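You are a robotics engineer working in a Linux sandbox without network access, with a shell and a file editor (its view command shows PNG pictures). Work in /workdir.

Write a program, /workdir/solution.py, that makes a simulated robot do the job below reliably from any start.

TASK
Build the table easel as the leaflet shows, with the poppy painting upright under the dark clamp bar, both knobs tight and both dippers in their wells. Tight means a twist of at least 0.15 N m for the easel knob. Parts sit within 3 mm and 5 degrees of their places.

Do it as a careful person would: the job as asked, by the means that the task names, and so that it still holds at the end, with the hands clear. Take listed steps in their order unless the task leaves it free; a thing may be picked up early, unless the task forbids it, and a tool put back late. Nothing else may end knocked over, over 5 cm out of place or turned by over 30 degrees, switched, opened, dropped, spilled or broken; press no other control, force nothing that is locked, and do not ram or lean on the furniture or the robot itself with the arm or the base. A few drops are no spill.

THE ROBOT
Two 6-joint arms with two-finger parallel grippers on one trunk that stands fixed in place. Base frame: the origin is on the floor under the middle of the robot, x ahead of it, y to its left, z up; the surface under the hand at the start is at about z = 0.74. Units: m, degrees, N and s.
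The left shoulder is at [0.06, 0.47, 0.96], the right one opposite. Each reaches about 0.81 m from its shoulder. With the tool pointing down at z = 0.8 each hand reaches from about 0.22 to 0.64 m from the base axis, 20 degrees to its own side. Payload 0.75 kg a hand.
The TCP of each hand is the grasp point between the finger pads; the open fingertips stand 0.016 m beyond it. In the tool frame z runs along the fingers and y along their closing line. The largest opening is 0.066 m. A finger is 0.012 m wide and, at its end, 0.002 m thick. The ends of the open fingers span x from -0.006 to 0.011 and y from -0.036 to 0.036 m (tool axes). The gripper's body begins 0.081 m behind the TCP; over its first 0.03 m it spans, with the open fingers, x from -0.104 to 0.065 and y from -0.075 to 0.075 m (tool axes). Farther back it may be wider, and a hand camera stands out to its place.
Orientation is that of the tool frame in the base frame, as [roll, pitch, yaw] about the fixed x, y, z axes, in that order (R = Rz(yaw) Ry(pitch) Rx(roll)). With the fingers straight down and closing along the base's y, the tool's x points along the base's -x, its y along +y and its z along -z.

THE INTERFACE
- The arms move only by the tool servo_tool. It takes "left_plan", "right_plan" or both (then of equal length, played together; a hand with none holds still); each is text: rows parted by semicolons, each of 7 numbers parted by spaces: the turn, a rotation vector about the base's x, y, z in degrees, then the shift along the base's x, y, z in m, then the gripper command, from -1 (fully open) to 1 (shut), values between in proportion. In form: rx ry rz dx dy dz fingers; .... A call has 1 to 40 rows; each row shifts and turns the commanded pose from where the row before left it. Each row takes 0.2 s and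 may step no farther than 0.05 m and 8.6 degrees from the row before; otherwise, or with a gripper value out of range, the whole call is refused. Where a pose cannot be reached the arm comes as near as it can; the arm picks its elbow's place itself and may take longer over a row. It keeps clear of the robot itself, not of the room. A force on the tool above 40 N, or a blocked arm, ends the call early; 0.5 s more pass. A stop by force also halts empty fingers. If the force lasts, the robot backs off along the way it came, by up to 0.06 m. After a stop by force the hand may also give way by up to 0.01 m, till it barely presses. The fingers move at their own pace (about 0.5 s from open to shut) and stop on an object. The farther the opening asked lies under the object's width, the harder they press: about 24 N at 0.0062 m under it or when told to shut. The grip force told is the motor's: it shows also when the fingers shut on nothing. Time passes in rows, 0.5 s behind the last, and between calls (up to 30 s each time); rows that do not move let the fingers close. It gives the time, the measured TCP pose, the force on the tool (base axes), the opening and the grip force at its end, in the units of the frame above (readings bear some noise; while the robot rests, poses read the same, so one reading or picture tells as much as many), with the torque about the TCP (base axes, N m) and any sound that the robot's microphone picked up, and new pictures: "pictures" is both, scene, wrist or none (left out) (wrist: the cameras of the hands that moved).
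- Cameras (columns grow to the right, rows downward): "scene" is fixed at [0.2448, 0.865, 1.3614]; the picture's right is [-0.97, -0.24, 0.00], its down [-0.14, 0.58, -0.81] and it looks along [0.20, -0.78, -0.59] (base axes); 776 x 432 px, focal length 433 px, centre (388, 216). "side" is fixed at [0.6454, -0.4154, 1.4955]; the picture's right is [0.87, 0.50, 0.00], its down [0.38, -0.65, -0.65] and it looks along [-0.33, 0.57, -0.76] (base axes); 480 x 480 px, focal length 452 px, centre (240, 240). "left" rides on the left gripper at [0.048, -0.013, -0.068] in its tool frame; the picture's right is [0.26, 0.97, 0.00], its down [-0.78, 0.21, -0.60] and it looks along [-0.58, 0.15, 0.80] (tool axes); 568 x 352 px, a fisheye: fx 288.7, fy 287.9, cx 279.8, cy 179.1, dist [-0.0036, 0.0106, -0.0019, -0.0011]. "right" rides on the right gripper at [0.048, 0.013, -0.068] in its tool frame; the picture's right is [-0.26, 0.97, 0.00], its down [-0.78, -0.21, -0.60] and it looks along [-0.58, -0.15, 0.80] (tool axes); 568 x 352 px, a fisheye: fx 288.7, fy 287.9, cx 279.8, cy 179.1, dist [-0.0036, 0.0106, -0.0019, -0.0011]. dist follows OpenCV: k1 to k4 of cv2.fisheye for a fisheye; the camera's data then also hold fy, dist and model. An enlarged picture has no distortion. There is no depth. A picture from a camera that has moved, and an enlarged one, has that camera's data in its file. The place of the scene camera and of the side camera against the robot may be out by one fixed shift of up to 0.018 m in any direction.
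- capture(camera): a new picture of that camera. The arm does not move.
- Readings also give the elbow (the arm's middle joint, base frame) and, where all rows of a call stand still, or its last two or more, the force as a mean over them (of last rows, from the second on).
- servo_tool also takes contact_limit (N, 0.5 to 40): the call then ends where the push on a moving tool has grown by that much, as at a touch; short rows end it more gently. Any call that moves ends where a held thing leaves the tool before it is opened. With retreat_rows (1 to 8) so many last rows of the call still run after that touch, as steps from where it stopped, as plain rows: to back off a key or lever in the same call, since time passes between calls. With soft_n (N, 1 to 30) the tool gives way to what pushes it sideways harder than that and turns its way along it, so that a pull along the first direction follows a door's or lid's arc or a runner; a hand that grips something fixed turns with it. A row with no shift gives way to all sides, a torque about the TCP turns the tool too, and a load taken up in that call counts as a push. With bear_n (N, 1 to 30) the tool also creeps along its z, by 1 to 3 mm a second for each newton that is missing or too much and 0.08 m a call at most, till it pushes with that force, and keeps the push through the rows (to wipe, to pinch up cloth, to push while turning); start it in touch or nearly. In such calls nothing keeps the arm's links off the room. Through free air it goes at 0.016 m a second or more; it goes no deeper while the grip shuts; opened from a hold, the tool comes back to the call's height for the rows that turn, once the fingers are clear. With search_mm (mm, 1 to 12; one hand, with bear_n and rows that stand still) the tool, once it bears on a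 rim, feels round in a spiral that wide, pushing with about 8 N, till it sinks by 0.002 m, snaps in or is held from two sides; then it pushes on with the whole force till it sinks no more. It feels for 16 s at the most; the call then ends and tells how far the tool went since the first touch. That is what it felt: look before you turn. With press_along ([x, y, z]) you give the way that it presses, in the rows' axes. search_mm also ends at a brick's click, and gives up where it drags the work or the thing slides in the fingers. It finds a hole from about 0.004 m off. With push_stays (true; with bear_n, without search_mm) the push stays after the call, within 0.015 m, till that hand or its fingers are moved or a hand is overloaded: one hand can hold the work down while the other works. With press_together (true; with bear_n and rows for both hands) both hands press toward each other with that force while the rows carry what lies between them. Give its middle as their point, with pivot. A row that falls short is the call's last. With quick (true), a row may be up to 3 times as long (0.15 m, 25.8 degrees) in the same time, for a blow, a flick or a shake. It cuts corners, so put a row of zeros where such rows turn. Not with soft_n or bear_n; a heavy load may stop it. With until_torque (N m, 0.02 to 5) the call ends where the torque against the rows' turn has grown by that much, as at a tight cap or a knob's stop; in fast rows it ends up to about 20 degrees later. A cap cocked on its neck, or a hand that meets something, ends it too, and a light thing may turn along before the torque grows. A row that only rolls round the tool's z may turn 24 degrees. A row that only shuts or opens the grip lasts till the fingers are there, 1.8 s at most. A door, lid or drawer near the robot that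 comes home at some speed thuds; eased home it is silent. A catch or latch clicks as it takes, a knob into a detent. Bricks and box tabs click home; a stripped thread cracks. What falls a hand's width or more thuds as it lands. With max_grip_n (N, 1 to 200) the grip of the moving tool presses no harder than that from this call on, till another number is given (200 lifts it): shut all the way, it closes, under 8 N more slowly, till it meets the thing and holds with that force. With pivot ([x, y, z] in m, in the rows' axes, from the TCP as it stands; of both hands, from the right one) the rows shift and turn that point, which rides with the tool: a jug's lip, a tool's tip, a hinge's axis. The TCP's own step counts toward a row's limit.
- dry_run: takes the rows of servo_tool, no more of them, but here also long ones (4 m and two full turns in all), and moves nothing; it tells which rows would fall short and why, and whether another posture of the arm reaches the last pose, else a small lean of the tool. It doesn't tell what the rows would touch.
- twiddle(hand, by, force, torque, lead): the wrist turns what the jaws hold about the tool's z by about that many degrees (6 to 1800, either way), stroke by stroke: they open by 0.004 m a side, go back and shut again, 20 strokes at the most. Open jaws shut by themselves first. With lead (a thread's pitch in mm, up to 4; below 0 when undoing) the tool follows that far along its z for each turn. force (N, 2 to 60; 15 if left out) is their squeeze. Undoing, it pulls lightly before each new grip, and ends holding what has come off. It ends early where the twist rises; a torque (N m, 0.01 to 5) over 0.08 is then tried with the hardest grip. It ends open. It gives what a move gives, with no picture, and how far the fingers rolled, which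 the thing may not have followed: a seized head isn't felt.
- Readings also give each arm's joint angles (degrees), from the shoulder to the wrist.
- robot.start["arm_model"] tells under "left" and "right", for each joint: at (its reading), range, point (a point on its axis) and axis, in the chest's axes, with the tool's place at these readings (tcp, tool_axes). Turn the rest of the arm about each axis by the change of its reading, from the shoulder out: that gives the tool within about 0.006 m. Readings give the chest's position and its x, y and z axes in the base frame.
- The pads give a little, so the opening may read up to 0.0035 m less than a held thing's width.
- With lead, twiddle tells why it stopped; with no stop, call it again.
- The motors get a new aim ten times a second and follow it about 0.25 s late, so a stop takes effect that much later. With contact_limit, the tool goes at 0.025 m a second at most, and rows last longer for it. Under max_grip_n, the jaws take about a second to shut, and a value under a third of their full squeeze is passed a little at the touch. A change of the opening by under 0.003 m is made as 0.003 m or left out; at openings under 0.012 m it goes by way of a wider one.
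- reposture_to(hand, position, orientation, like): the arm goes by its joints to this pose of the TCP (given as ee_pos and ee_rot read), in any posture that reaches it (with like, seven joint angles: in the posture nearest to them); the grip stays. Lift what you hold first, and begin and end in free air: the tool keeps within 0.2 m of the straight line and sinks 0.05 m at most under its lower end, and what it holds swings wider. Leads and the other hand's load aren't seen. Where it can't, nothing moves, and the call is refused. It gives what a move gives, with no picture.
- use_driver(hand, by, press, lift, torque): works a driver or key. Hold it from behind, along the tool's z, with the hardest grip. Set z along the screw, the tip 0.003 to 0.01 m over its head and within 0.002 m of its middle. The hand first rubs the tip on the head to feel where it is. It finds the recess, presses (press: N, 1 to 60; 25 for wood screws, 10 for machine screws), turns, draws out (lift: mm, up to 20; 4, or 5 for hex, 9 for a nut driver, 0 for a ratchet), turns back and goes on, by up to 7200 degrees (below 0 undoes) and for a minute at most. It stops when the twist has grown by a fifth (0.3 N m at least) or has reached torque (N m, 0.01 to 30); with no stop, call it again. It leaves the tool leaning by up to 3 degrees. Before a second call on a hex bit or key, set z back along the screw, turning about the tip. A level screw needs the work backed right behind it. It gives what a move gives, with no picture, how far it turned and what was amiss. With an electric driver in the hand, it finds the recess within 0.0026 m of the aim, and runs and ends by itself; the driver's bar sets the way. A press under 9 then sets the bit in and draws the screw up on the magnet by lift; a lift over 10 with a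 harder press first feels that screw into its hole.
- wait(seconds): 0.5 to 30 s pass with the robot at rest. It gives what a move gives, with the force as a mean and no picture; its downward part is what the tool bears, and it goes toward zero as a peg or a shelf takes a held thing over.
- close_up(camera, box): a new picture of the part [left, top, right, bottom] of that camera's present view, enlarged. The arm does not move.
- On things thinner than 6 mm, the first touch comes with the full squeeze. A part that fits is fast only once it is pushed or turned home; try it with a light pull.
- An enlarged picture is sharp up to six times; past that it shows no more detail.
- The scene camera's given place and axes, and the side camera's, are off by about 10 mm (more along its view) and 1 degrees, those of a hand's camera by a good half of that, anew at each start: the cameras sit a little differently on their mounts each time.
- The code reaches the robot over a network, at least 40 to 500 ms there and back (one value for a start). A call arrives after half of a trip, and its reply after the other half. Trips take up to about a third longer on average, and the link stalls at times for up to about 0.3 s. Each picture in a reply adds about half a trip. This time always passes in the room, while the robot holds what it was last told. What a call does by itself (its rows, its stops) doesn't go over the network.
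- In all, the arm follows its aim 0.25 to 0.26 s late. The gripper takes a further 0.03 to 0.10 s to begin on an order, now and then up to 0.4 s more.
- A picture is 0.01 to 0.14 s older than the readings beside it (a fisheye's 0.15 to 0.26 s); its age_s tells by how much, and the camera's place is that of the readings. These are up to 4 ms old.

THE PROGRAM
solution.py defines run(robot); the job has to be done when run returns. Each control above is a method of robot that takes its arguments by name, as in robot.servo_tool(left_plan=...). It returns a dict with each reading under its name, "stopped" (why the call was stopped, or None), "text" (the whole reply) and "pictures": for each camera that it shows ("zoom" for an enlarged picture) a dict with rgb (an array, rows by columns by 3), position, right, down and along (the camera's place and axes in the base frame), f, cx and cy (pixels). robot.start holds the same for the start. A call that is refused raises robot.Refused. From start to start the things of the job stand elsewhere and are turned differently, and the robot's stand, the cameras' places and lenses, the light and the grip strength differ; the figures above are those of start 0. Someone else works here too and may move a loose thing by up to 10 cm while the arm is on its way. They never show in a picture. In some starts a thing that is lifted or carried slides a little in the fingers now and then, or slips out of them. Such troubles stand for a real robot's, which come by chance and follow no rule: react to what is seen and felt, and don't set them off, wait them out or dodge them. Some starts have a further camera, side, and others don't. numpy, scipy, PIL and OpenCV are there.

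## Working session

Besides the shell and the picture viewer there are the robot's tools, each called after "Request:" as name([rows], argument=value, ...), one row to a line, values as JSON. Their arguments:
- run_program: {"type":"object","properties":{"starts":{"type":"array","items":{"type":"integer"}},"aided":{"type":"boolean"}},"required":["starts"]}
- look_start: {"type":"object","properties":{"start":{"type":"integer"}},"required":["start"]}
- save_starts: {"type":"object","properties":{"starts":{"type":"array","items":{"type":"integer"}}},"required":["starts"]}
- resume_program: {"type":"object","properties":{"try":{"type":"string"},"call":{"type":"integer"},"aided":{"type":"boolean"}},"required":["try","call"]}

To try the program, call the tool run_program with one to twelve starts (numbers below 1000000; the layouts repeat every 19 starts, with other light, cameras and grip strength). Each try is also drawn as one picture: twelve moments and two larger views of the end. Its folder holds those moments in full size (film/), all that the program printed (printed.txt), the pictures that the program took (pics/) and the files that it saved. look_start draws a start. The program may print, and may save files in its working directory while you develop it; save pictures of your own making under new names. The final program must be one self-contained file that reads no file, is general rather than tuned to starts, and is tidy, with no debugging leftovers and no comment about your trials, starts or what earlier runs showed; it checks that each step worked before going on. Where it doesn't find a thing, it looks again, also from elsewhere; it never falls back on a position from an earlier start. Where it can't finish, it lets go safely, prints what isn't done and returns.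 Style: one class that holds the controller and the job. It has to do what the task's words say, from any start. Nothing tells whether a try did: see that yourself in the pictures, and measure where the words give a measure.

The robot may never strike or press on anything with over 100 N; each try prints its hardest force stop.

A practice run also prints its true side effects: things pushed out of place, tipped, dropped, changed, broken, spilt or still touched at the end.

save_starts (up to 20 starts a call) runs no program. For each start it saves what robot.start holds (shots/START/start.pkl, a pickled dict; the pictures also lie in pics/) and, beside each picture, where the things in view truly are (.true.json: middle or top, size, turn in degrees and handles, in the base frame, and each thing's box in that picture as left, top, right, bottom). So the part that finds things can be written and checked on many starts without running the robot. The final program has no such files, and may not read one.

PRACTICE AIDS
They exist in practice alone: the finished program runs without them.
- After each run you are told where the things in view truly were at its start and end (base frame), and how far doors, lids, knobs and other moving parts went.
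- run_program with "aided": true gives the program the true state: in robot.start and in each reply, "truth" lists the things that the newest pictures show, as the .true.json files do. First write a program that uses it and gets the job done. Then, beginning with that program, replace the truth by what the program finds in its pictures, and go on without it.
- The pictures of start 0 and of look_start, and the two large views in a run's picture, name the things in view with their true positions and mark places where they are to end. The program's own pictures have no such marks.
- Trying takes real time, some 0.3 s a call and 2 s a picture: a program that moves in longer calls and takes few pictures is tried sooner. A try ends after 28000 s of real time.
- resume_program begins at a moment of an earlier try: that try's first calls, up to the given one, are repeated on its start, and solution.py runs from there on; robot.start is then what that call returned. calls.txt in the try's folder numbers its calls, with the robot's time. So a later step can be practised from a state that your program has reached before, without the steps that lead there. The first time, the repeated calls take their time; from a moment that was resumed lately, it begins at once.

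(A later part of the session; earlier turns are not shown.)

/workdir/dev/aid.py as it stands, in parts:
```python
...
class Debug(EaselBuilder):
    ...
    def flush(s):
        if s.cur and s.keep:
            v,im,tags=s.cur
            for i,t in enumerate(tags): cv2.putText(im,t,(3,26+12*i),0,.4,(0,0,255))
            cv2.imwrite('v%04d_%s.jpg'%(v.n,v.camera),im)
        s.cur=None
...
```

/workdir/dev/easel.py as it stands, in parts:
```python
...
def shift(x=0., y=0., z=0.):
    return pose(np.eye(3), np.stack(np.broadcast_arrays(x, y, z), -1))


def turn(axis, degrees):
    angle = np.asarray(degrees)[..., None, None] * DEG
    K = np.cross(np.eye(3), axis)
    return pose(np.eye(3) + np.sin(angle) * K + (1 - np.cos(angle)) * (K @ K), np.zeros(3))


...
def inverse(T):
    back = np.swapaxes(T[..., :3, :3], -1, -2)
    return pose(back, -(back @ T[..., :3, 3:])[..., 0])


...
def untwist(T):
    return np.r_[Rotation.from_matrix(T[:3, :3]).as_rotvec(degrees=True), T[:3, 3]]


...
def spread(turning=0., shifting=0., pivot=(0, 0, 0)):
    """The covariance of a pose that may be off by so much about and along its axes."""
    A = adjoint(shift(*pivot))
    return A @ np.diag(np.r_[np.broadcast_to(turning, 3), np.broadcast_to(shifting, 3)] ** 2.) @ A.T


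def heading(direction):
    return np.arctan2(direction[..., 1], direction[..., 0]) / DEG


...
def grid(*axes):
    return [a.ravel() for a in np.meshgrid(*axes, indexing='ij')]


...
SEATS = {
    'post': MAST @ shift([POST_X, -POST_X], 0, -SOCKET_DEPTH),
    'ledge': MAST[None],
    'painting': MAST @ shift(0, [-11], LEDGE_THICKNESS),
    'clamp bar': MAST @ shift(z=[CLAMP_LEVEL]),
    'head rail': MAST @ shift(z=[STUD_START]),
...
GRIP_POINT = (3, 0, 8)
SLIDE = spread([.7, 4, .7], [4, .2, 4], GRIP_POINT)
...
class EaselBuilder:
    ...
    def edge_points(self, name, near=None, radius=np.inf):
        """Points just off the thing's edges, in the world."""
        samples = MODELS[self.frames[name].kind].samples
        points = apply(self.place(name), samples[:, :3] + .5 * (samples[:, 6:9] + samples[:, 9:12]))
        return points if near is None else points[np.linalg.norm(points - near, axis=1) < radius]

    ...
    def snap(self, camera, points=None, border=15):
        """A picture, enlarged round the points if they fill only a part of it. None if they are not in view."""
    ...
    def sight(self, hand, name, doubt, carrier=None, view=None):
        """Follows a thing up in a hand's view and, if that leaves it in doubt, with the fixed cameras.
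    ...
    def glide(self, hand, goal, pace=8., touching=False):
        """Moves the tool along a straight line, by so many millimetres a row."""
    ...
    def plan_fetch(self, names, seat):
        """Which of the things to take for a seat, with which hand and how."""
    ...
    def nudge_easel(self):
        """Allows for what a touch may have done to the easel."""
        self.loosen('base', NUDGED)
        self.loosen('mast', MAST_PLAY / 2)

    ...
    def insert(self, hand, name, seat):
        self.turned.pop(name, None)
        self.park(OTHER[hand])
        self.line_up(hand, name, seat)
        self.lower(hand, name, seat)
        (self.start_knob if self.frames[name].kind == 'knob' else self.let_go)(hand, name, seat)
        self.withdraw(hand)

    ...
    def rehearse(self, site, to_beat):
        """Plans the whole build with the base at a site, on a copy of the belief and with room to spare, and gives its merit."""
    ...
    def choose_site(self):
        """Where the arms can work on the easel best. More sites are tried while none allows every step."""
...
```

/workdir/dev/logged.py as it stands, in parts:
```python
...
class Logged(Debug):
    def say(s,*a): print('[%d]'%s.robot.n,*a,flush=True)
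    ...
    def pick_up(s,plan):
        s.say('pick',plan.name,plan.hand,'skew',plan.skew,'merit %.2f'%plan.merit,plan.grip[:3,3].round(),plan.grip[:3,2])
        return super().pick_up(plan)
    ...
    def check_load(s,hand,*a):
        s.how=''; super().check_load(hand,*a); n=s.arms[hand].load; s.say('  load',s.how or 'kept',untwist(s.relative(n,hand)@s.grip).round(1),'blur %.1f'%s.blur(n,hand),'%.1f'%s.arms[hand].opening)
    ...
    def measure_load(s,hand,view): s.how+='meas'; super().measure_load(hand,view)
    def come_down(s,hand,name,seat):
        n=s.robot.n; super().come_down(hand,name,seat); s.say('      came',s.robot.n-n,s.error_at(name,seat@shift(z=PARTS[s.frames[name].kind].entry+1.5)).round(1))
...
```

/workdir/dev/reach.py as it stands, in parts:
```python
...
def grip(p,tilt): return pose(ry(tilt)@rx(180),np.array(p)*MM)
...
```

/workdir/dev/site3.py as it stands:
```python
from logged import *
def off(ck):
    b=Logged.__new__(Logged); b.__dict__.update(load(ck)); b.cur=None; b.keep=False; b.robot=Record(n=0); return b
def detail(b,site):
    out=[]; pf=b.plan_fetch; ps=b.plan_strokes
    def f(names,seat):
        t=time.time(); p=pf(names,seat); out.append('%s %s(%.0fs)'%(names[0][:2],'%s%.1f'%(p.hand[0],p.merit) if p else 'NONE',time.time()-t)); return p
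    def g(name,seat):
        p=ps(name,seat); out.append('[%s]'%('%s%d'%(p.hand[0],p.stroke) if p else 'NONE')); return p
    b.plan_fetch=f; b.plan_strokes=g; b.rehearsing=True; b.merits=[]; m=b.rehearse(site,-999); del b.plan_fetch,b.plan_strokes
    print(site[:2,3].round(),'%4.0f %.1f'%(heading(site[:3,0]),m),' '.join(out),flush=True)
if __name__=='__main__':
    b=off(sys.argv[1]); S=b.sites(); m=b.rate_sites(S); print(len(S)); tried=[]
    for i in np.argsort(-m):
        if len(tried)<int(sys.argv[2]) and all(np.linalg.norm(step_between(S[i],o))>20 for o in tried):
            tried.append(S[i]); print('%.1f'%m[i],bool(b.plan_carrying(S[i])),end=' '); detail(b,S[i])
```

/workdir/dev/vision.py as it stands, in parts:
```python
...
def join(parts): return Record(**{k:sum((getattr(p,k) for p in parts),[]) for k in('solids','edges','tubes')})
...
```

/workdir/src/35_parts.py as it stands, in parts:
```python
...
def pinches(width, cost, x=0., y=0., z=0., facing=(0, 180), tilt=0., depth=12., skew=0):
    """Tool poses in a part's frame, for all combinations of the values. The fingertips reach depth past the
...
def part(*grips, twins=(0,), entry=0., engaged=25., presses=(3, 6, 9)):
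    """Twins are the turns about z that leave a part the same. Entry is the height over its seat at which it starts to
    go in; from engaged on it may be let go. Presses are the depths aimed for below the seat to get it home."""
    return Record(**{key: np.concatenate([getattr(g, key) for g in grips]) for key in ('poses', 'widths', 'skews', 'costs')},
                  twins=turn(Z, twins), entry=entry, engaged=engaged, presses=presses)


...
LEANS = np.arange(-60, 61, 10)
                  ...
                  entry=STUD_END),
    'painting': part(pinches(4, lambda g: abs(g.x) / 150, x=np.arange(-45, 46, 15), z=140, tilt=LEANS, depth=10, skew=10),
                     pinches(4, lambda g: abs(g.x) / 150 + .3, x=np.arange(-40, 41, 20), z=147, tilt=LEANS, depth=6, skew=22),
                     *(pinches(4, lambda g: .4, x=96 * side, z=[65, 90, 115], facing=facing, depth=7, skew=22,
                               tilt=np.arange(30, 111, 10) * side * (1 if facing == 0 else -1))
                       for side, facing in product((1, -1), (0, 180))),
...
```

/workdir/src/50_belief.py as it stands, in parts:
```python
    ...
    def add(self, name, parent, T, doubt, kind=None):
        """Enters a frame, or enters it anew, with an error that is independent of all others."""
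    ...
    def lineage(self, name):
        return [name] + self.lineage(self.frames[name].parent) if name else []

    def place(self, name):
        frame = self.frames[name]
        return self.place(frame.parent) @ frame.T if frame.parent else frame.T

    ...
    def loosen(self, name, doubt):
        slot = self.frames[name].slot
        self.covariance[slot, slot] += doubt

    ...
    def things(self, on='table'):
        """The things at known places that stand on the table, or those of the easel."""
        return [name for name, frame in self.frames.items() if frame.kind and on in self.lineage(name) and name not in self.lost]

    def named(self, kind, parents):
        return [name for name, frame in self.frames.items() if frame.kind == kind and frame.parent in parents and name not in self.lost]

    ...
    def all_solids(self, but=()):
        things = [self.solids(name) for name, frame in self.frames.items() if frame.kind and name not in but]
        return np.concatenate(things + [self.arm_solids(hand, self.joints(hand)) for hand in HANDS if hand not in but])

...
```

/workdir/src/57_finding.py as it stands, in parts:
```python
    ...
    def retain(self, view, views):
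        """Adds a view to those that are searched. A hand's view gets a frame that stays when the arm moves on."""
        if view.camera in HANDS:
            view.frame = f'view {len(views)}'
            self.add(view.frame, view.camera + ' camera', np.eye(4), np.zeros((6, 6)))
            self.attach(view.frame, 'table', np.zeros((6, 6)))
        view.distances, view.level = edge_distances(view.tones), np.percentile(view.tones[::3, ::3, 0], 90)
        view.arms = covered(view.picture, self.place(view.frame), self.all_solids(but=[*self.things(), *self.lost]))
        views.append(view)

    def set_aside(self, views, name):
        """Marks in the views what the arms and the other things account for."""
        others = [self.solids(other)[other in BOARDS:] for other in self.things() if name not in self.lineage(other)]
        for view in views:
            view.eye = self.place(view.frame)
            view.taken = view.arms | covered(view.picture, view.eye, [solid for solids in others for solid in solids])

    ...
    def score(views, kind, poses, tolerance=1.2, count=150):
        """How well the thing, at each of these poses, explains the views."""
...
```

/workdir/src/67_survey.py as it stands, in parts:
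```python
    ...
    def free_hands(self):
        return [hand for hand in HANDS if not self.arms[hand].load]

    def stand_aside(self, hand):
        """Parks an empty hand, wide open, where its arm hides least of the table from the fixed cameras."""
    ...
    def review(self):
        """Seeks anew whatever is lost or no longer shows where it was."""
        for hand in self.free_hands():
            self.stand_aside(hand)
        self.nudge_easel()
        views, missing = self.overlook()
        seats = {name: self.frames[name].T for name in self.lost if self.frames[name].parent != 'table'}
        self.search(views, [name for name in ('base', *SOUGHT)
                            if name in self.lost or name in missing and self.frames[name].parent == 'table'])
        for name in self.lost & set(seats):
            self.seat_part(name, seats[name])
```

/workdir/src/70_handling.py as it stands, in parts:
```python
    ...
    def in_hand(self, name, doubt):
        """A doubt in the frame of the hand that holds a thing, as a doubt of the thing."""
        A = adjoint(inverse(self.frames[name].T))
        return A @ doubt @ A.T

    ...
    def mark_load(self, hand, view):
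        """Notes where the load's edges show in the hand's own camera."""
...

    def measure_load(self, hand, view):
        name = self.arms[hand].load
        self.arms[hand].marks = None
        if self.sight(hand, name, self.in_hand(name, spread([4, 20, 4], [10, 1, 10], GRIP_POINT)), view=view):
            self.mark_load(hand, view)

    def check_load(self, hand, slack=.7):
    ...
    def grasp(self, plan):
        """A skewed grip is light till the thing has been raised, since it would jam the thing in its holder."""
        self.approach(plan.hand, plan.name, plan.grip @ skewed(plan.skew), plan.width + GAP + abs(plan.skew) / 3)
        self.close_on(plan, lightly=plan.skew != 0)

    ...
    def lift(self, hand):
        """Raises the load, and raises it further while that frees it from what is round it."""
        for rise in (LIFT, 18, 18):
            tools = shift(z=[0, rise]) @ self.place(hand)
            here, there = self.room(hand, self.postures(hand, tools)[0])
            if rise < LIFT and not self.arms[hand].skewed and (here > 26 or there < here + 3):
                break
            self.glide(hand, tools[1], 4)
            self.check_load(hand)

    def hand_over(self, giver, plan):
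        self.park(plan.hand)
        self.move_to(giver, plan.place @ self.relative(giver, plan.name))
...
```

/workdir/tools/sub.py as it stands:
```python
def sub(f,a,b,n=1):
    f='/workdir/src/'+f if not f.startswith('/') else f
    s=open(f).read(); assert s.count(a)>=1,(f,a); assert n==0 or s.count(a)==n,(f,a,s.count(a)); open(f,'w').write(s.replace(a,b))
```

```bash
cd /workdir; for f in runs/03[0-9]*/printed.txt runs/04[0-4]*/printed.txt; do grep -H -i 'Setback' $f | sed 's/.printed.txt:Setback//' | uniq -c; done | cut -c1-150 | sed 's/runs\///' | head -120
```

```text
      1 030_start35: the painting is not where it was seen
      1 030_start35: the painting caught on its way down
      1 030_start35: the knob 1 is not where it was seen
      3 030_start35: the grip on the knob 1 cannot be changed for one that seats it
      1 033_start42: the clamp bar slipped out of the fingers
      1 033_start42: the knob 2 caught on its way down
      1 033_start42: the dipper 2 is not where it was seen
      3 033_start44: the left arm found no clear way
      1 033_start44: the knob 1 did not get tight
      1 033_start44: the dipper 2 caught on its way down
      1 033_start45: the fingers could not get round the clamp bar
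      1 033_start45: the clamp bar slipped out of the fingers
      1 033_start45: the dipper 2 caught on its way down
      1 033_start45: the dipper 1 caught on its way down
      1 033_start46: the base is not where it was seen
      1 033_start46: the knob 1 caught on its way down
      1 033_start47: the post 1 caught on its way down
      1 033_start47: the fingers could not get round the painting
      1 033_start47: the clamp bar is not where it was seen
      3 033_start47: the dipper 1 caught on its way down
      3 033_start48: the knob 1 caught on its way down
      1 033_start48: the dipper 2 caught on its way down
      1 033_start51: the fingers could not get round the painting
      1 033_start51: the knob 1 caught on its way down
      1 033_start51: the dipper 2 did not sit right
      1 033_start52: the fingers could not get round the painting
      1 033_start52: the clamp bar is not where it was seen
      1 033_start54: the painting slipped out of the fingers
      3 033_start54: the painting was not found
      1 033_start55: the painting slipped out of the fingers
      3 033_start55: the painting was not found
      1 034_start54/printed.txt:SETBACK the painting slipped out of the fingers
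      1 044_start58: the clamp bar is not where it was seen
      1 044_start58: the clamp bar slipped out of the fingers
      1 044_start59: the knob 2 is not where it was seen
      1 044_start60: the post 1 caught on its way down
      1 044_start60: the ledge caught on its way down
      1 044_start60: the dipper 1 is not where it was seen
      4 044_start62: the post 2 caught on its way down
      1 044_start62: the post 2 does not stand where it was put
      1 044_start63: the post 1 caught on its way down
      1 044_start63: the clamp bar is not where it was seen
      1 044_start63: the dipper 1 is not where it was seen
      1 044_start63: the dipper 2 and its place could not be seen together
      1 044_start63: the dipper 2 caught on its way down
      1 044_start63: the grip on the dipper 2 cannot be changed for one that seats it
      1 044_start63: the dipper 2 does not stand where it was put
      4 044_start65: the fingers could not get round the knob 2
      1 044_start70: the knob 2 caught on its way down
      1 044_start70: the dipper 2 caught on its way down
      1 044_start72: the right arm found no clear way
      1 044_start72: the post 2 caught on its way down
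      2 044_start72: the knob 2 caught on its way down
      1 044_start73: the post 2 caught on its way down
      1 044_start73: the dipper 2 is not where it was seen
      1 044_start74: the dipper 2 is not where it was seen
```

```bash
cd /workdir; for f in runs/033_start42 runs/033_start45 runs/044_start58; do echo == $f; grep -B9 -A8 'clamp bar slipped' $f/printed.txt | cut -c1-170; done; grep -c MOVED runs/033*/printed.txt runs/044*/printed.txt
```

```text
== runs/033_start42
[389]   lowered [ 0.1 -0.1  0.4 -0.2  0.5 -0.3] [0.3, 2.6, 10.6]
[396]   inspect True [0.4  0.26 0.33 0.82 0.48 0.63]
[396]   seated True [ 0.3  0.4 -0.1 -0.3 -0.   1.3]
== s9 call 396 t=692 cpu=175
[396] STEP 10 fitting the clamp bar
[396] pick clamp bar right skew 0 merit 2.90 [-6. -4. 17.] [ 0.34 -0.   -0.94]
[404]       settle right True 3 made good 5.5 [-0.2  0.1 -0.  -0.6 -0.   3.3]
[414]   closed [ 0.2 -0.2  0.2  0.8 -0.9 -2. ] [-0.4  0.1  0.1  0.7 -0.3 -2.5] 39.3 marks 23
  !! call 415 servo_tool stopped in row 13 (right hand): the held thing left the tool; the commanded pose is now the measured one []
Setback: the clamp bar slipped out of the fingers
[425]    unregistered scene 425
[431] search ['clamp bar']
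[431]    found clamp bar 0.63  [ 500. -286.  772.] up [0. 0. 1.] yaw -97 6
[445] searched; lost set()
[445] pick clamp bar right skew 0 merit 2.39 [-27.  -4.  17.] [ 0.34 -0.   -0.94]
[450]       settle right True 1 made good 5.9 [-0.3  0.3 -0.5 -1.9 -0.5  0.7]
[456]       settle right False 4 made good 11.3 [-0.3  0.1  0.2  0.7  2.3  4.8]
[459]   closed [ 0.3 -0.1 -0.2 -0.7 -2.2 -4.9] [-0.  -0.1 -0.9 -0.3 -0.1 -4.7] 39.3 marks 33
== runs/033_start45
[435] search ['right board', 'dipper 1']
[435]    found right board 0.62  [ 459. -254.  760.] up [0. 0. 1.] yaw -89 6
[435]    found dipper 1 0.68  [ 331. -338.  769.] up [0. 0. 1.] yaw 108 6
[452] searched; lost set()
[452] pick clamp bar right skew 0 merit 2.41 [-27.  -4.  17.] [ 0.34 -0.   -0.94]
[461]       settle right True 5 made good 9.5 [ 0.4 -0.4  0.1 -1.3 -2.5 -1.6]
[467]       settle right True 4 made good 6.8 [-0.   0.1  0.1 -0.3 -0.3 -0.8]
[470]   closed [ 0.  -0.1 -0.1  0.3  0.3  0.8] [-0.3 -0.3 -0.1  0.6 -0.1  0.9] 39.4 marks 38
  !! call 471 servo_tool stopped in row 13 (right hand): the held thing left the tool; the commanded pose is now the measured one []
Setback: the clamp bar slipped out of the fingers
[486] search ['clamp bar']
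[486]    found clamp bar 0.23  [ 761. -253.  751.] up [ 0.   -0.21  0.98] yaw -49 6
[500]    found clamp bar 0.36  [ 487. -250.  772.] up [0. 0. 1.] yaw -71 10
[516] searched; lost set()
[516] pick clamp bar right skew 0 merit 2.23 [-70.  -4.  16.] [ 0.5  -0.   -0.87]
[528]   closed [-0.4  0.1 -0.1  0.6  0.6 -0.8] [-0.4  0.1  0.4  1.2 -0.2 -0.9] 39.4 marks 31
[531]   load kept [-0.4  0.1  0.4  1.2 -0.2 -0.9] blur 3.6 39.4
[534]   load kept [-0.4  0.1  0.4  1.2 -0.2 -0.9] blur 4.2 39.4
== runs/044_start58
[446] search ['right board', 'clamp bar', 'dipper 1', 'dipper 2']
[446]    found right board 0.60  [ 543. -145.  761.] up [0. 0. 1.] yaw -96 6
[446]    found clamp bar 0.57  [ 579. -148.  772.] up [0. 0. 1.] yaw -96 6
[446]    found dipper 1 0.66  [433. -89. 769.] up [0. 0. 1.] yaw 36 6
[446]    found dipper 2 0.69  [ 424. -178.  769.] up [0. 0. 1.] yaw -124 6
[460] searched; lost set()
[460] pick clamp bar right skew 0 merit 1.20 [64. -4. 19.] [-0.5  -0.   -0.87]
[471]   closed [ 0.2  0.1 -0.2 -0.9  0.5 -0.2] [ 0.1  0.2 -0.7 -0.8 -0.1 -0.9] 39.3 marks 68
  !! call 472 servo_tool stopped in row 13 (right hand): the held thing left the tool; the commanded pose is now the measured one []
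Setback: the clamp bar slipped out of the fingers
[487] search ['clamp bar']
[487]    found clamp bar 0.56  [ 578. -150.  772.] up [0. 0. 1.] yaw -95 6
[502] searched; lost set()
[502] pick clamp bar right skew 0 merit 0.93 [22. -4. 19.] [-0.5  -0.   -0.87]
[514]   closed [-0.1 -0.1  0.2  0.4  0.3 -0.6] [-0.1  0.   0.   0.4 -0.1 -1. ] 39.4 marks 55
[517]   load kept [-0.1  0.   0.   0.4 -0.1 -1. ] blur 1.2 39.4
[517] handover right [-29.  -4.  12.] [ 0.87 -0.   -0.5 ]
[520]   load kept [-0.1  0.   0.   0.4 -0.1 -1. ] blur 1.3 39.3
runs/033_start42/printed.txt:10
runs/033_start44/printed.txt:10
runs/033_start45/printed.txt:8
runs/033_start46/printed.txt:5
runs/033_start47/printed.txt:14
runs/033_start48/printed.txt:10
runs/033_start50/printed.txt:6
runs/033_start51/printed.txt:7
runs/033_start52/printed.txt:9
runs/033_start54/printed.txt:2
runs/033_start55/printed.txt:2
runs/033_start56/printed.txt:7
runs/044_start57/printed.txt:7
runs/044_start58/printed.txt:6
runs/044_start59/printed.txt:7
runs/044_start60/printed.txt:6
runs/044_start62/printed.txt:2
runs/044_start63/printed.txt:8
runs/044_start65/printed.txt:0
runs/044_start68/printed.txt:5
runs/044_start70/printed.txt:15
runs/044_start72/printed.txt:12
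runs/044_start73/printed.txt:9
runs/044_start74/printed.txt:6
```

```bash
cd /workdir; rm -rf src_bak_050; cp -r src src_bak_050; cat tools/build.sh tools/devsol.py tools/brief.sh; python3 - <<'E'
import sys; sys.path.insert(0,'tools')
from sub import sub
sub('57_finding.py',"""self.all_solids(but=[*self.things(), *self.lost]))""","""self.all_solids(but=[*self.things(), *self.loads(), *self.lost]))""")
sub('57_finding.py',"""for other in self.things() if name not in self.lineage(other)]""","""for other in self.things() + self.loads() if name not in self.lineage(other)]""")
sub('50_belief.py',"""    def named(self""","""    def loads(self):
        return [arm.load for arm in self.arms.values() if arm.load]

    def named(self""")
sub('70_handling.py',"""    def measure_load(self, hand, view):
        name = self.arms[hand].load
        self.arms[hand].marks = None
        if self.sight(hand, name, self.in_hand(name, spread([4, 20, 4], [10, 1, 10], GRIP_POINT)), view=view):
            self.mark_load(hand, view)
""","""    def seek_load(self, hand):
        \"\"\"Seeks a load that may have swung far round in the fingers. Tells whether it has.\"\"\"
        name, views = self.arms[hand].load, []
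        frame = self.frames[name]
        for view in filter(None, [self.snap(hand), *(self.snap(camera, self.edge_points(name), 120) for camera in self.fixed_cameras)]):
            self.retain(view, views)
        self.set_aside(views, name)
        angles, across, along = grid(np.arange(-90, 91, 3), [-10, -5, 0, 5, 10], [-5, 0, 5, 10])
        grips = shift(across, 0, along) @ shift(*GRIP_POINT) @ turn(Y, angles) @ inverse(shift(*GRIP_POINT)) @ frame.T
        scores = self.score(views, frame.kind, self.place(hand) @ grips, 3)
        swung = scores.max() > max(scores[abs(angles) < 8].max() + .05, .25)
        if swung:
            self.add(name, hand, grips[np.argmax(scores)], np.zeros((6, 6)))
            self.loosen(name, self.in_hand(name, SLIDE + spread([1.5, 0, 1.5], .5, GRIP_POINT)))
        return swung

    def measure_load(self, hand, view):
        name = self.arms[hand].load
        self.arms[hand].marks = None
        if (self.sight(hand, name, self.in_hand(name, spread([4, 20, 4], [10, 1, 10], GRIP_POINT)), view=view)
                or self.seek_load(hand) and self.sight(hand, name, self.in_hand(name, SLIDE), view=view)):
            self.mark_load(hand, view)
""")
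E
tools/build.sh; grep -n "== s8\|== s9" runs/044_start5[789]/printed.txt
```

```text
#!/bin/bash
cat /workdir/src/[0-9]*.py > /workdir/dev/easel.py
import sys; sys.path.insert(0,'/workdir/dev')
from logged import *
def run(robot):
    Logged(robot).go()
#!/bin/bash
# brief.sh RUN start... : condensed log
r=$1; shift
for k in "$@"; do echo "--- $k"; grep -E "${P:-STEP|pick|lowered|seated|etback|!!|handover|set down|search|strokes|Error|DONE|refit|site|no travel|refused}" $(ls /workdir/runs/${r}_start$k/{log,printed}.txt 2>/dev/null | head -1) | sed -E "s/'//g; s/ +/ /g; s/\(the readings.*//" | cut -c1-${W:-150} | uniq | head -n ${N:-60}; done
runs/044_start57/printed.txt:110:== s8 call 269 t=491 cpu=169
runs/044_start57/printed.txt:130:== s9 call 328 t=574 cpu=171
runs/044_start58/printed.txt:110:== s8 call 301 t=591 cpu=163
runs/044_start58/printed.txt:135:== s9 call 422 t=772 cpu=169
runs/044_start59/printed.txt:113:== s8 call 282 t=629 cpu=244
runs/044_start59/printed.txt:141:== s9 call 388 t=813 cpu=248
```

```bash
cd /workdir; python3 - <<'E'
s=open('dev/logged.py').read()
s=s.replace("    def come_down(","""    def seek_load(s,hand):
        n=s.arms[hand].load; T=s.frames[n].T; sc=s.score; got=[]
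        def score(*a,**k): got.append(sc(*a,**k)); return got[-1]
        s.score=score
        try: r=super().seek_load(hand)
        finally: del s.score
        s.say('   seek load',r,'%.2f near %.2f'%(got[0].max(),got[0][560:660].max()),untwist(s.frames[n].T@inverse(T)).round()); return r
    def come_down(""",1)
open('dev/logged.py','w').write(s)
E
cat > solution.py <<'E'
import sys; sys.path.insert(0,'/workdir/dev')
from logged import *
class T(Logged):
    def set_fingers(s,hand,o):
        if s.light and 38<o<40: o=40.5
        super().set_fingers(hand,o)
def run(robot):
    t=robot.start['time_s']
    ck,kind=('044_start59/ck_s9.pk','clamp bar') if t>700 else ('044_start58/ck_s8.pk','painting')
    b=T(robot,'/workdir/runs/'+ck); b.light=True
    plan=b.plan_fetch([kind],b.place('base')@SEATS[kind][0])
    b.pick_up(plan); h=plan.hand
    b.seek_load(h); b.check_load(h)
    T0=b.frames[kind].T
    for a in (40,-35,70):
        b.frames[kind].T=shift(*GRIP_POINT)@turn(Y,a)@inverse(shift(*GRIP_POINT))@T0; b.arms[h].marks=None
        b.say('falsified',a); b.check_load(h)
    b.flush()
E
```

```text
(no output)
```

Request:
resume_program(try="044_start59", call=388)

```text
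start 59: the program ran to its end; ended at 905 s after 66 calls; force stops 0; side effects: easel clamp is still touched; picture: runs/051_start59/film.png
truly, at the start (base frame, m): easel base middle [0.548, 0.116, 0.773], turned -94.0 degrees; easel post middle [0.549, 0.481, 0.773], turned -85.0 degrees; water dipper middle [0.426, -0.039, 0.769], turned 160.0 degrees; easel post middle [0.553, 0.432, 0.773], turned -85.0 degrees; water dipper middle [0.437, -0.159, 0.769], turned 147.0 degrees; easel ledge middle [0.511, -0.135, 0.776], turned -89.0 degrees; poppy painting middle [0.688, -0.131, 0.824], turned -89.0 degrees; easel clamp bar middle [0.623, -0.168, 0.768], turned 81.0 degrees; easel head rail middle [0.558, 0.372, 0.772], turned 5.0 degrees; easel knob middle [0.558, 0.322, 0.758], turned 116.0 degrees; easel knob middle [0.674, 0.314, 0.758], turned -85.0 degrees; easel parts board middle [0.553, -0.134, 0.759], turned -89.0 degrees; easel parts board middle [0.557, 0.392, 0.752], turned -85.0 degrees
truly, at the end (base frame, m): easel base middle [0.452, 0.141, 0.773], turned 0.0 degrees; easel post middle [0.527, 0.171, 0.896], turned -180.0 degrees; water dipper middle [0.476, -0.011, 0.769], turned 149.0 degrees; easel post middle [0.377, 0.17, 0.896], turned -180.0 degrees; water dipper middle [0.464, -0.13, 0.769], turned 136.0 degrees; easel ledge middle [0.453, 0.148, 0.815], turned 0.0 degrees; poppy painting middle [0.452, 0.159, 0.893], turned 0.0 degrees; easel clamp bar middle [0.654, -0.179, 0.853], turned 66.0 degrees; easel head rail middle [0.558, 0.372, 0.772], turned 5.0 degrees; easel knob middle [0.558, 0.322, 0.758], turned 116.0 degrees; easel knob middle [0.674, 0.314, 0.758], turned -85.0 degrees; easel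 parts board middle [0.583, -0.129, 0.759], turned -100.0 degrees; red painting shirt middle [0.712, -0.387, 0.762], its own corners (two of the hem, then the upper outer ends) [[0.692, -0.429, 0.741], [0.726, -0.394, 0.762], [0.646, -0.471, 0.743], [0.787, -0.419, 0.741]], the middle of its top edge [0.634, -0.287, 0.744], 24% lying open
[388] pick clamp bar right skew -22 merit -0.04 [-67.  -4.  18.] [ 0.17 -0.   -0.98]
[402]   closed [22.  -0.   0.2 -0.8  2.9  1.3] [21.7 -0.8  1.2 -0.9  3.2  1.6] 44.2 marks 33
[406]   closed [21.7 -0.8  1.2 -0.9  3.2  1.6] [ 22.5 -10.5   4.7   1.    3.3   0.9] 43.7 marks 36
[406]   load meas [ 22.5 -10.5   4.7   1.    3.3   0.9] blur 3.4 43.7
[410]   closed [ 22.5 -10.5   4.7   1.    3.3   0.9] [ 22.3 -10.6   4.7   0.9   3.3   0.9] 43.7 marks 34
[410]   load meas [ 22.3 -10.6   4.7   0.9   3.3   0.9] blur 4.3 43.7
[414]   closed [ 22.3 -10.6   4.7   0.9   3.3   0.9] [ 22.3 -10.7   4.7   1.    3.3   1. ] 43.7 marks 36
[414]   load meas [ 22.3 -10.7   4.7   1.    3.3   1. ] blur 4.3 43.7
[420]    seek load False 0.56 near 0.56 [0. 0. 0. 0. 0. 0.]
[423]   closed [ 22.3 -10.7   4.7   1.    3.3   1. ] [ 21.2 -10.7   3.9   1.1   3.2   0.8] 43.7 marks 26
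[423]   load meas [ 21.2 -10.7   3.9   1.1   3.2   0.8] blur 4.3 43.7
[423] falsified 40
[436]    seek load True 0.44 near 0.17 [  0. -39.   0.   6.  -0.  -0.]
[436]   closed [21.4 28.9 -3.6 -3.1  3.2  3.8] [ 16.9 -12.1   2.2   0.5   3.2   1.5] 43.7 marks 32
[436]   load meas [ 16.9 -12.1   2.2   0.5   3.2   1.5] blur 3.7 43.7
[436] falsified -35
[441]   closed [ 19.5 -45.2  10.3   5.5   3.2   1. ] [ 15.3 -40.7  29.8  -1.1   2.1  -2.6] 43.7 marks None
[441]   load meas [ 15.3 -40.7  29.8  -1.1   2.1  -2.6] blur 2.9 43.7
[441] falsified 70
[454]    seek load True 0.42 near 0.16 [  0. -69.   0.   9.   0.   2.]
[454]   closed [20.4 58.5 -9.4 -4.4  3.2  7.4] [ 16.6 -12.6   2.1   0.8   3.2   1.2] 43.7 marks 32
[454]   load meas [ 16.6 -12.6   2.1   0.8   3.2   1.2] blur 3.6 43.7
```

Request:
resume_program(try="044_start58", call=301)

```text
start 58: the program ran to its end; ended at 699 s after 104 calls; force stops 0; side effects: easel painting is still touched; picture: runs/052_start58/film.png
truly, at the start (base frame, m): easel base middle [0.513, 0.148, 0.773], turned -82.0 degrees; easel post middle [0.49, 0.511, 0.773], turned -82.0 degrees; water dipper middle [0.385, -0.093, 0.769], turned -84.0 degrees; easel post middle [0.497, 0.462, 0.773], turned -82.0 degrees; water dipper middle [0.394, -0.182, 0.769], turned -84.0 degrees; easel ledge middle [0.462, -0.13, 0.776], turned -84.0 degrees; poppy painting middle [0.639, -0.113, 0.824], turned -84.0 degrees; easel clamp bar middle [0.54, -0.123, 0.771], turned -84.0 degrees; easel head rail middle [0.505, 0.402, 0.772], turned 8.0 degrees; easel knob middle [0.545, 0.343, 0.758], turned -166.0 degrees; easel knob middle [0.623, 0.35, 0.758], turned -82.0 degrees; easel parts board middle [0.502,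 0.422, 0.752], turned -82.0 degrees; easel parts board middle [0.504, -0.126, 0.759], turned -84.0 degrees
truly, at the end (base frame, m): easel base middle [0.438, 0.135, 0.773], turned 15.0 degrees; easel post middle [0.357, 0.144, 0.896], turned -75.0 degrees; water dipper middle [0.424, -0.088, 0.769], turned -96.0 degrees; easel post middle [0.503, 0.183, 0.896], turned -165.0 degrees; water dipper middle [0.414, -0.177, 0.769], turned -97.0 degrees; easel ledge middle [0.436, 0.142, 0.815], turned 15.0 degrees; poppy painting middle [0.672, -0.134, 0.891], turned -103.0 degrees; easel clamp bar middle [0.57, -0.149, 0.771], turned -97.0 degrees; easel head rail middle [0.505, 0.402, 0.772], turned 8.0 degrees; easel knob middle [0.544, 0.343, 0.758], turned -166.0 degrees; easel knob middle [0.623, 0.35, 0.758], turned -82.0 degrees; easel parts board middle [0.534, -0.145, 0.759], turned -97.0 degrees; red painting shirt middle [0.662, -0.387, 0.762], its own corners (two of the hem, then the upper outer ends) [[0.642, -0.429, 0.741], [0.676, -0.394, 0.762], [0.596, -0.471, 0.743], [0.737, -0.419, 0.741]], the middle of its top edge [0.584, -0.288, 0.745], 24% lying open; easel leaflet middle [0.804, 0.147, 0.873], turned -86.0 degrees
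[301] pick painting right skew 16 merit 0.84 [102.   0. 122.] [-0.87 -0.   -0.5 ]
[316]   closed [-16.1  -0.   -0.4   0.1  -3.1   0.5] [-15.7  -0.   -1.8   0.8  -2.8  -0.2] 6.6 marks 19
[324]   closed [-15.7  -0.   -1.8   0.8  -2.8  -0.2] [-12.4   6.3  -1.1   2.1  -1.4   0. ] 5.4 marks 20
[324]   load meas [-12.4   6.3  -1.1   2.1  -1.4   0. ] blur 2.0 5.4
[332]   closed [-12.4   6.3  -1.1   2.1  -1.4   0. ] [ -4.6  12.    1.3   4.4  -1.  -16.7] 4.1 marks None
[332]   load meas [ -4.6  12.    1.3   4.4  -1.  -16.7] blur 2.8 4.1
[345]    seek load True 0.37 near 0.32 [ 0. 15. -0. -7.  0. 11.]
[349]   load meas [-0.3 23.1  0.3 -3.6 -0.3  1.5] blur 1.6 3.2
[355]    seek load False 0.73 near 0.73 [ 0.  0.  0. -0.  0. -0.]
[357]   load kept [-0.3 23.1  0.3 -3.6 -0.3  1.5] blur 3.5 3.2
[357] falsified 40
[369]    seek load True 0.65 near 0.13 [ -0. -42.   0.   6.   0.   0.]
[373]   load meas [-0.2 23.2  0.5 -3.2 -0.5  1.5] blur 1.5 3.2
[373] falsified -35
[385]    seek load True 0.66 near 0.24 [ 0. 36. -0. -4.  0.  3.]
[389]   load meas [-0.2 23.3  0.5 -3.  -0.5  1.4] blur 1.5 3.2
[389] falsified 70
[401]    seek load True 0.66 near 0.10 [ -0. -69.   0.   9.   0.   2.]
[405]   load meas [-0.2 23.4  0.5 -2.9 -0.4  1.7] blur 1.5 3.2
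```

```bash
cd /workdir; python3 - <<'E'
import sys; sys.path.insert(0,'tools')
from sub import sub
sub('35_parts.py',"""    'painting': part(pinches(4, lambda g: abs(g.x) / 150, x=np.arange(-45, 46, 15), z=140, tilt=LEANS, depth=10, skew=10),
                     pinches(4, lambda g: abs(g.x) / 150 + .3, x=np.arange(-40, 41, 20), z=147, tilt=LEANS, depth=6, skew=22),
                     *(pinches(4, lambda g: .4, x=96 * side, z=[65, 90, 115], facing=facing, depth=7, skew=22,
""","""    'painting': part(pinches(4, lambda g: abs(g.x) / 150, x=[-45, -30, 30, 45], z=140, tilt=LEANS, depth=10),
                     pinches(4, lambda g: abs(g.x) / 150, x=[-15, 0, 15], z=140, tilt=LEANS, depth=10, skew=10),
                     pinches(4, lambda g: abs(g.x) / 75 + .3, x=[-20, 0, 20], z=147, tilt=LEANS, depth=6, skew=22),
                     *(pinches(4, lambda g: .4, x=96 * side, z=[65, 90, 115], facing=facing, depth=7,
""")
sub('70_handling.py',"""        \"\"\"A skewed grip is light till the thing has been raised, since it would jam the thing in its holder.\"\"\"""",
"""        \"\"\"A skewed grip on the painting is light till it has been raised, since it would jam it in its holder.\"\"\"""")
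sub('70_handling.py',"lightly=plan.skew != 0)","lightly=plan.skew != 0 and plan.name == 'painting')")
sub('70_handling.py',"""            self.glide(hand, tools[1], 4)
            self.check_load(hand)
""","""            self.glide(hand, tools[1], 4)
            self.check_load(hand)
        if not self.arms[hand].marks and self.seek_load(hand):
            self.check_load(hand)
""")
sub('70_handling.py',"""        if swung:
            self.add(name""","""        if swung:
            self.arms[hand].marks = None
            self.add(name""")
sub('67_survey.py',"""        for hand in self.free_hands():
            self.stand_aside(hand)
        self.nudge_easel()
""","""        for hand in self.free_hands():
            self.stand_aside(hand)
        for name in self.loads():
            self.seek_load(self.frames[name].parent)
        self.nudge_easel()
""")
E
tools/build.sh; nproc; cat > dev/far2.py <<'E'
from site3 import *
from multiprocessing import Pool
def one(f):
    b=off(f); k=int(f.split('start')[1].split('/')[0]); b.say=lambda *a:None
    t=time.time(); site=b.choose_site(); best=max(b.merits); out=[]; pf=b.plan_fetch
    def g(names,seat):
        p=pf(names,seat); out.append('%s %s'%(names[0][:2],'%s%.1f'%(p.hand[0],p.merit)+(' sk%d %s'%(p.skew,p.grip[:3,3].round()) if names[0][:2] in('pa','cl') else '') if p else 'NONE')); return p
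    b.plan_fetch=g; b.rehearsing=True; b.rehearse(site,-999)
    return '%d L%d %s %.0f %.1f (%.0fs) %s'%(k,k%19,site[:2,3].round(),heading(site[:3,0]),best,time.time()-t,' '.join(out))
if __name__=='__main__':
    fs=sorted(glob.glob('../runs/044_*/ck_s4.pk')+[f for k in (42,45,46,47,48,50,52,56) for f in glob.glob('../runs/033_start%d/ck_s4.pk'%k)],key=lambda f:int(f.split('start')[1].split('/')[0])%19)
    for r in Pool(int(sys.argv[1])).imap(one,fs): print(r,flush=True)
E
cd dev; timeout 570 python3 far2.py $(nproc)
```

```text
2
57 L0 [357. 153.] -75 -8.4 (80s) po l2.9 po l2.9 le r1.0 pa r2.3 sk0 [104.   0. 120.] cl r1.0 sk-10 [90. -4. 23.] he l2.9 kn l1.9 kn l2.6 di l2.7 di r2.7
58 L1 [446. 137.] 15 -8.6 (60s) po l2.9 po l2.8 le r1.0 pa r0.6 sk22 [ 26.   0. 156.] cl r1.4 sk0 [24. -4. 19.] he l2.9 kn l2.3 kn l2.4 di r2.3 di r2.7
59 L2 [454. 139.] 0 -12.3 (146s) po l2.9 po l2.6 le r1.0 pa r0.2 sk22 [ 26.   0. 156.] cl r-0.1 sk-22 [-67.  -4.  18.] he l2.9 kn l2.1 kn l2.0 di r2.4 di r2.6
60 L3 [432.  53.] 30 -9.0 (109s) po l2.9 po l2.5 le r0.6 pa r1.1 sk10 [ 26.   0. 156.] cl r1.5 sk0 [24. -4. 19.] he l2.9 kn l2.1 kn l2.1 di r2.6 di r2.8
42 L4 [363. -37.] 90 -5.7 (87s) po l2.9 po l2.9 le r1.0 pa r2.7 sk-10 [  3.  -0. 146.] cl r2.9 sk0 [-6. -4. 17.] he l2.9 kn l1.4 kn l2.4 di r2.4 di r2.8
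62 L5 [457.  77.] 0 -10.2 (67s) po l2.9 po l2.9 le r1.0 pa r0.8 sk-16 [ 30.  -0. 151.] cl r0.8 sk-22 [90. -4. 17.] he l2.9 kn l1.9 kn l2.2 di r2.6 di r2.9
63 L6 [462.  24.] 0 -10.1 (128s) po l2.9 po l2.8 le r1.0 pa r1.5 sk0 [ 37.  -0. 140.] cl r1.0 sk16 [23. -4. 19.] he l2.9 kn l1.7 kn l2.0 di r2.8 di r2.9
45 L7 [370.   0.] 90 -6.2 (98s) po l2.9 po l2.9 le r1.0 pa r2.3 sk10 [ 11.   0. 145.] cl r2.9 sk0 [-6. -4. 17.] he l2.9 kn l1.7 kn l2.2 di r2.1 di r2.8
65 L8 [362.  52.] 45 -7.0 (67s) po l2.9 po l2.9 le r1.0 pa r1.4 sk16 [ 12.   0. 154.] cl r2.4 sk10 [-28.  -4.  15.] he l2.9 kn l2.5 kn l1.3 di r2.8 di r2.9
46 L8 [357.  54.] 45 -5.7 (88s) po l2.9 po l2.8 le r1.0 pa r1.4 sk16 [ 12.   0. 154.] cl r2.4 sk10 [-28.  -4.  15.] he l2.9 kn l2.6 kn l2.6 di r2.8 di r2.9
47 L9 [444. 109.] 0 -10.0 (63s) po l2.9 po l2.9 le r1.0 pa r1.3 sk0 [ 37.  -0. 140.] cl r0.1 sk22 [-18.  -4.  25.] he l2.9 kn l2.0 kn l2.3 di r2.6 di r2.8
48 L10 [396. -59.] 60 -5.9 (50s) po l2.9 po l2.9 le r1.0 pa r2.6 sk-10 [ 17.  -0. 146.] cl r2.9 sk0 [ 0. -4. 20.] he l2.9 kn l1.6 kn l2.0 di r2.9 di r3.0
```

```bash
cd /workdir; tools/build.sh; cp tools/devsol.py solution.py; python3 tools/lint.py
```

```text
lines 2198 longest 146
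```

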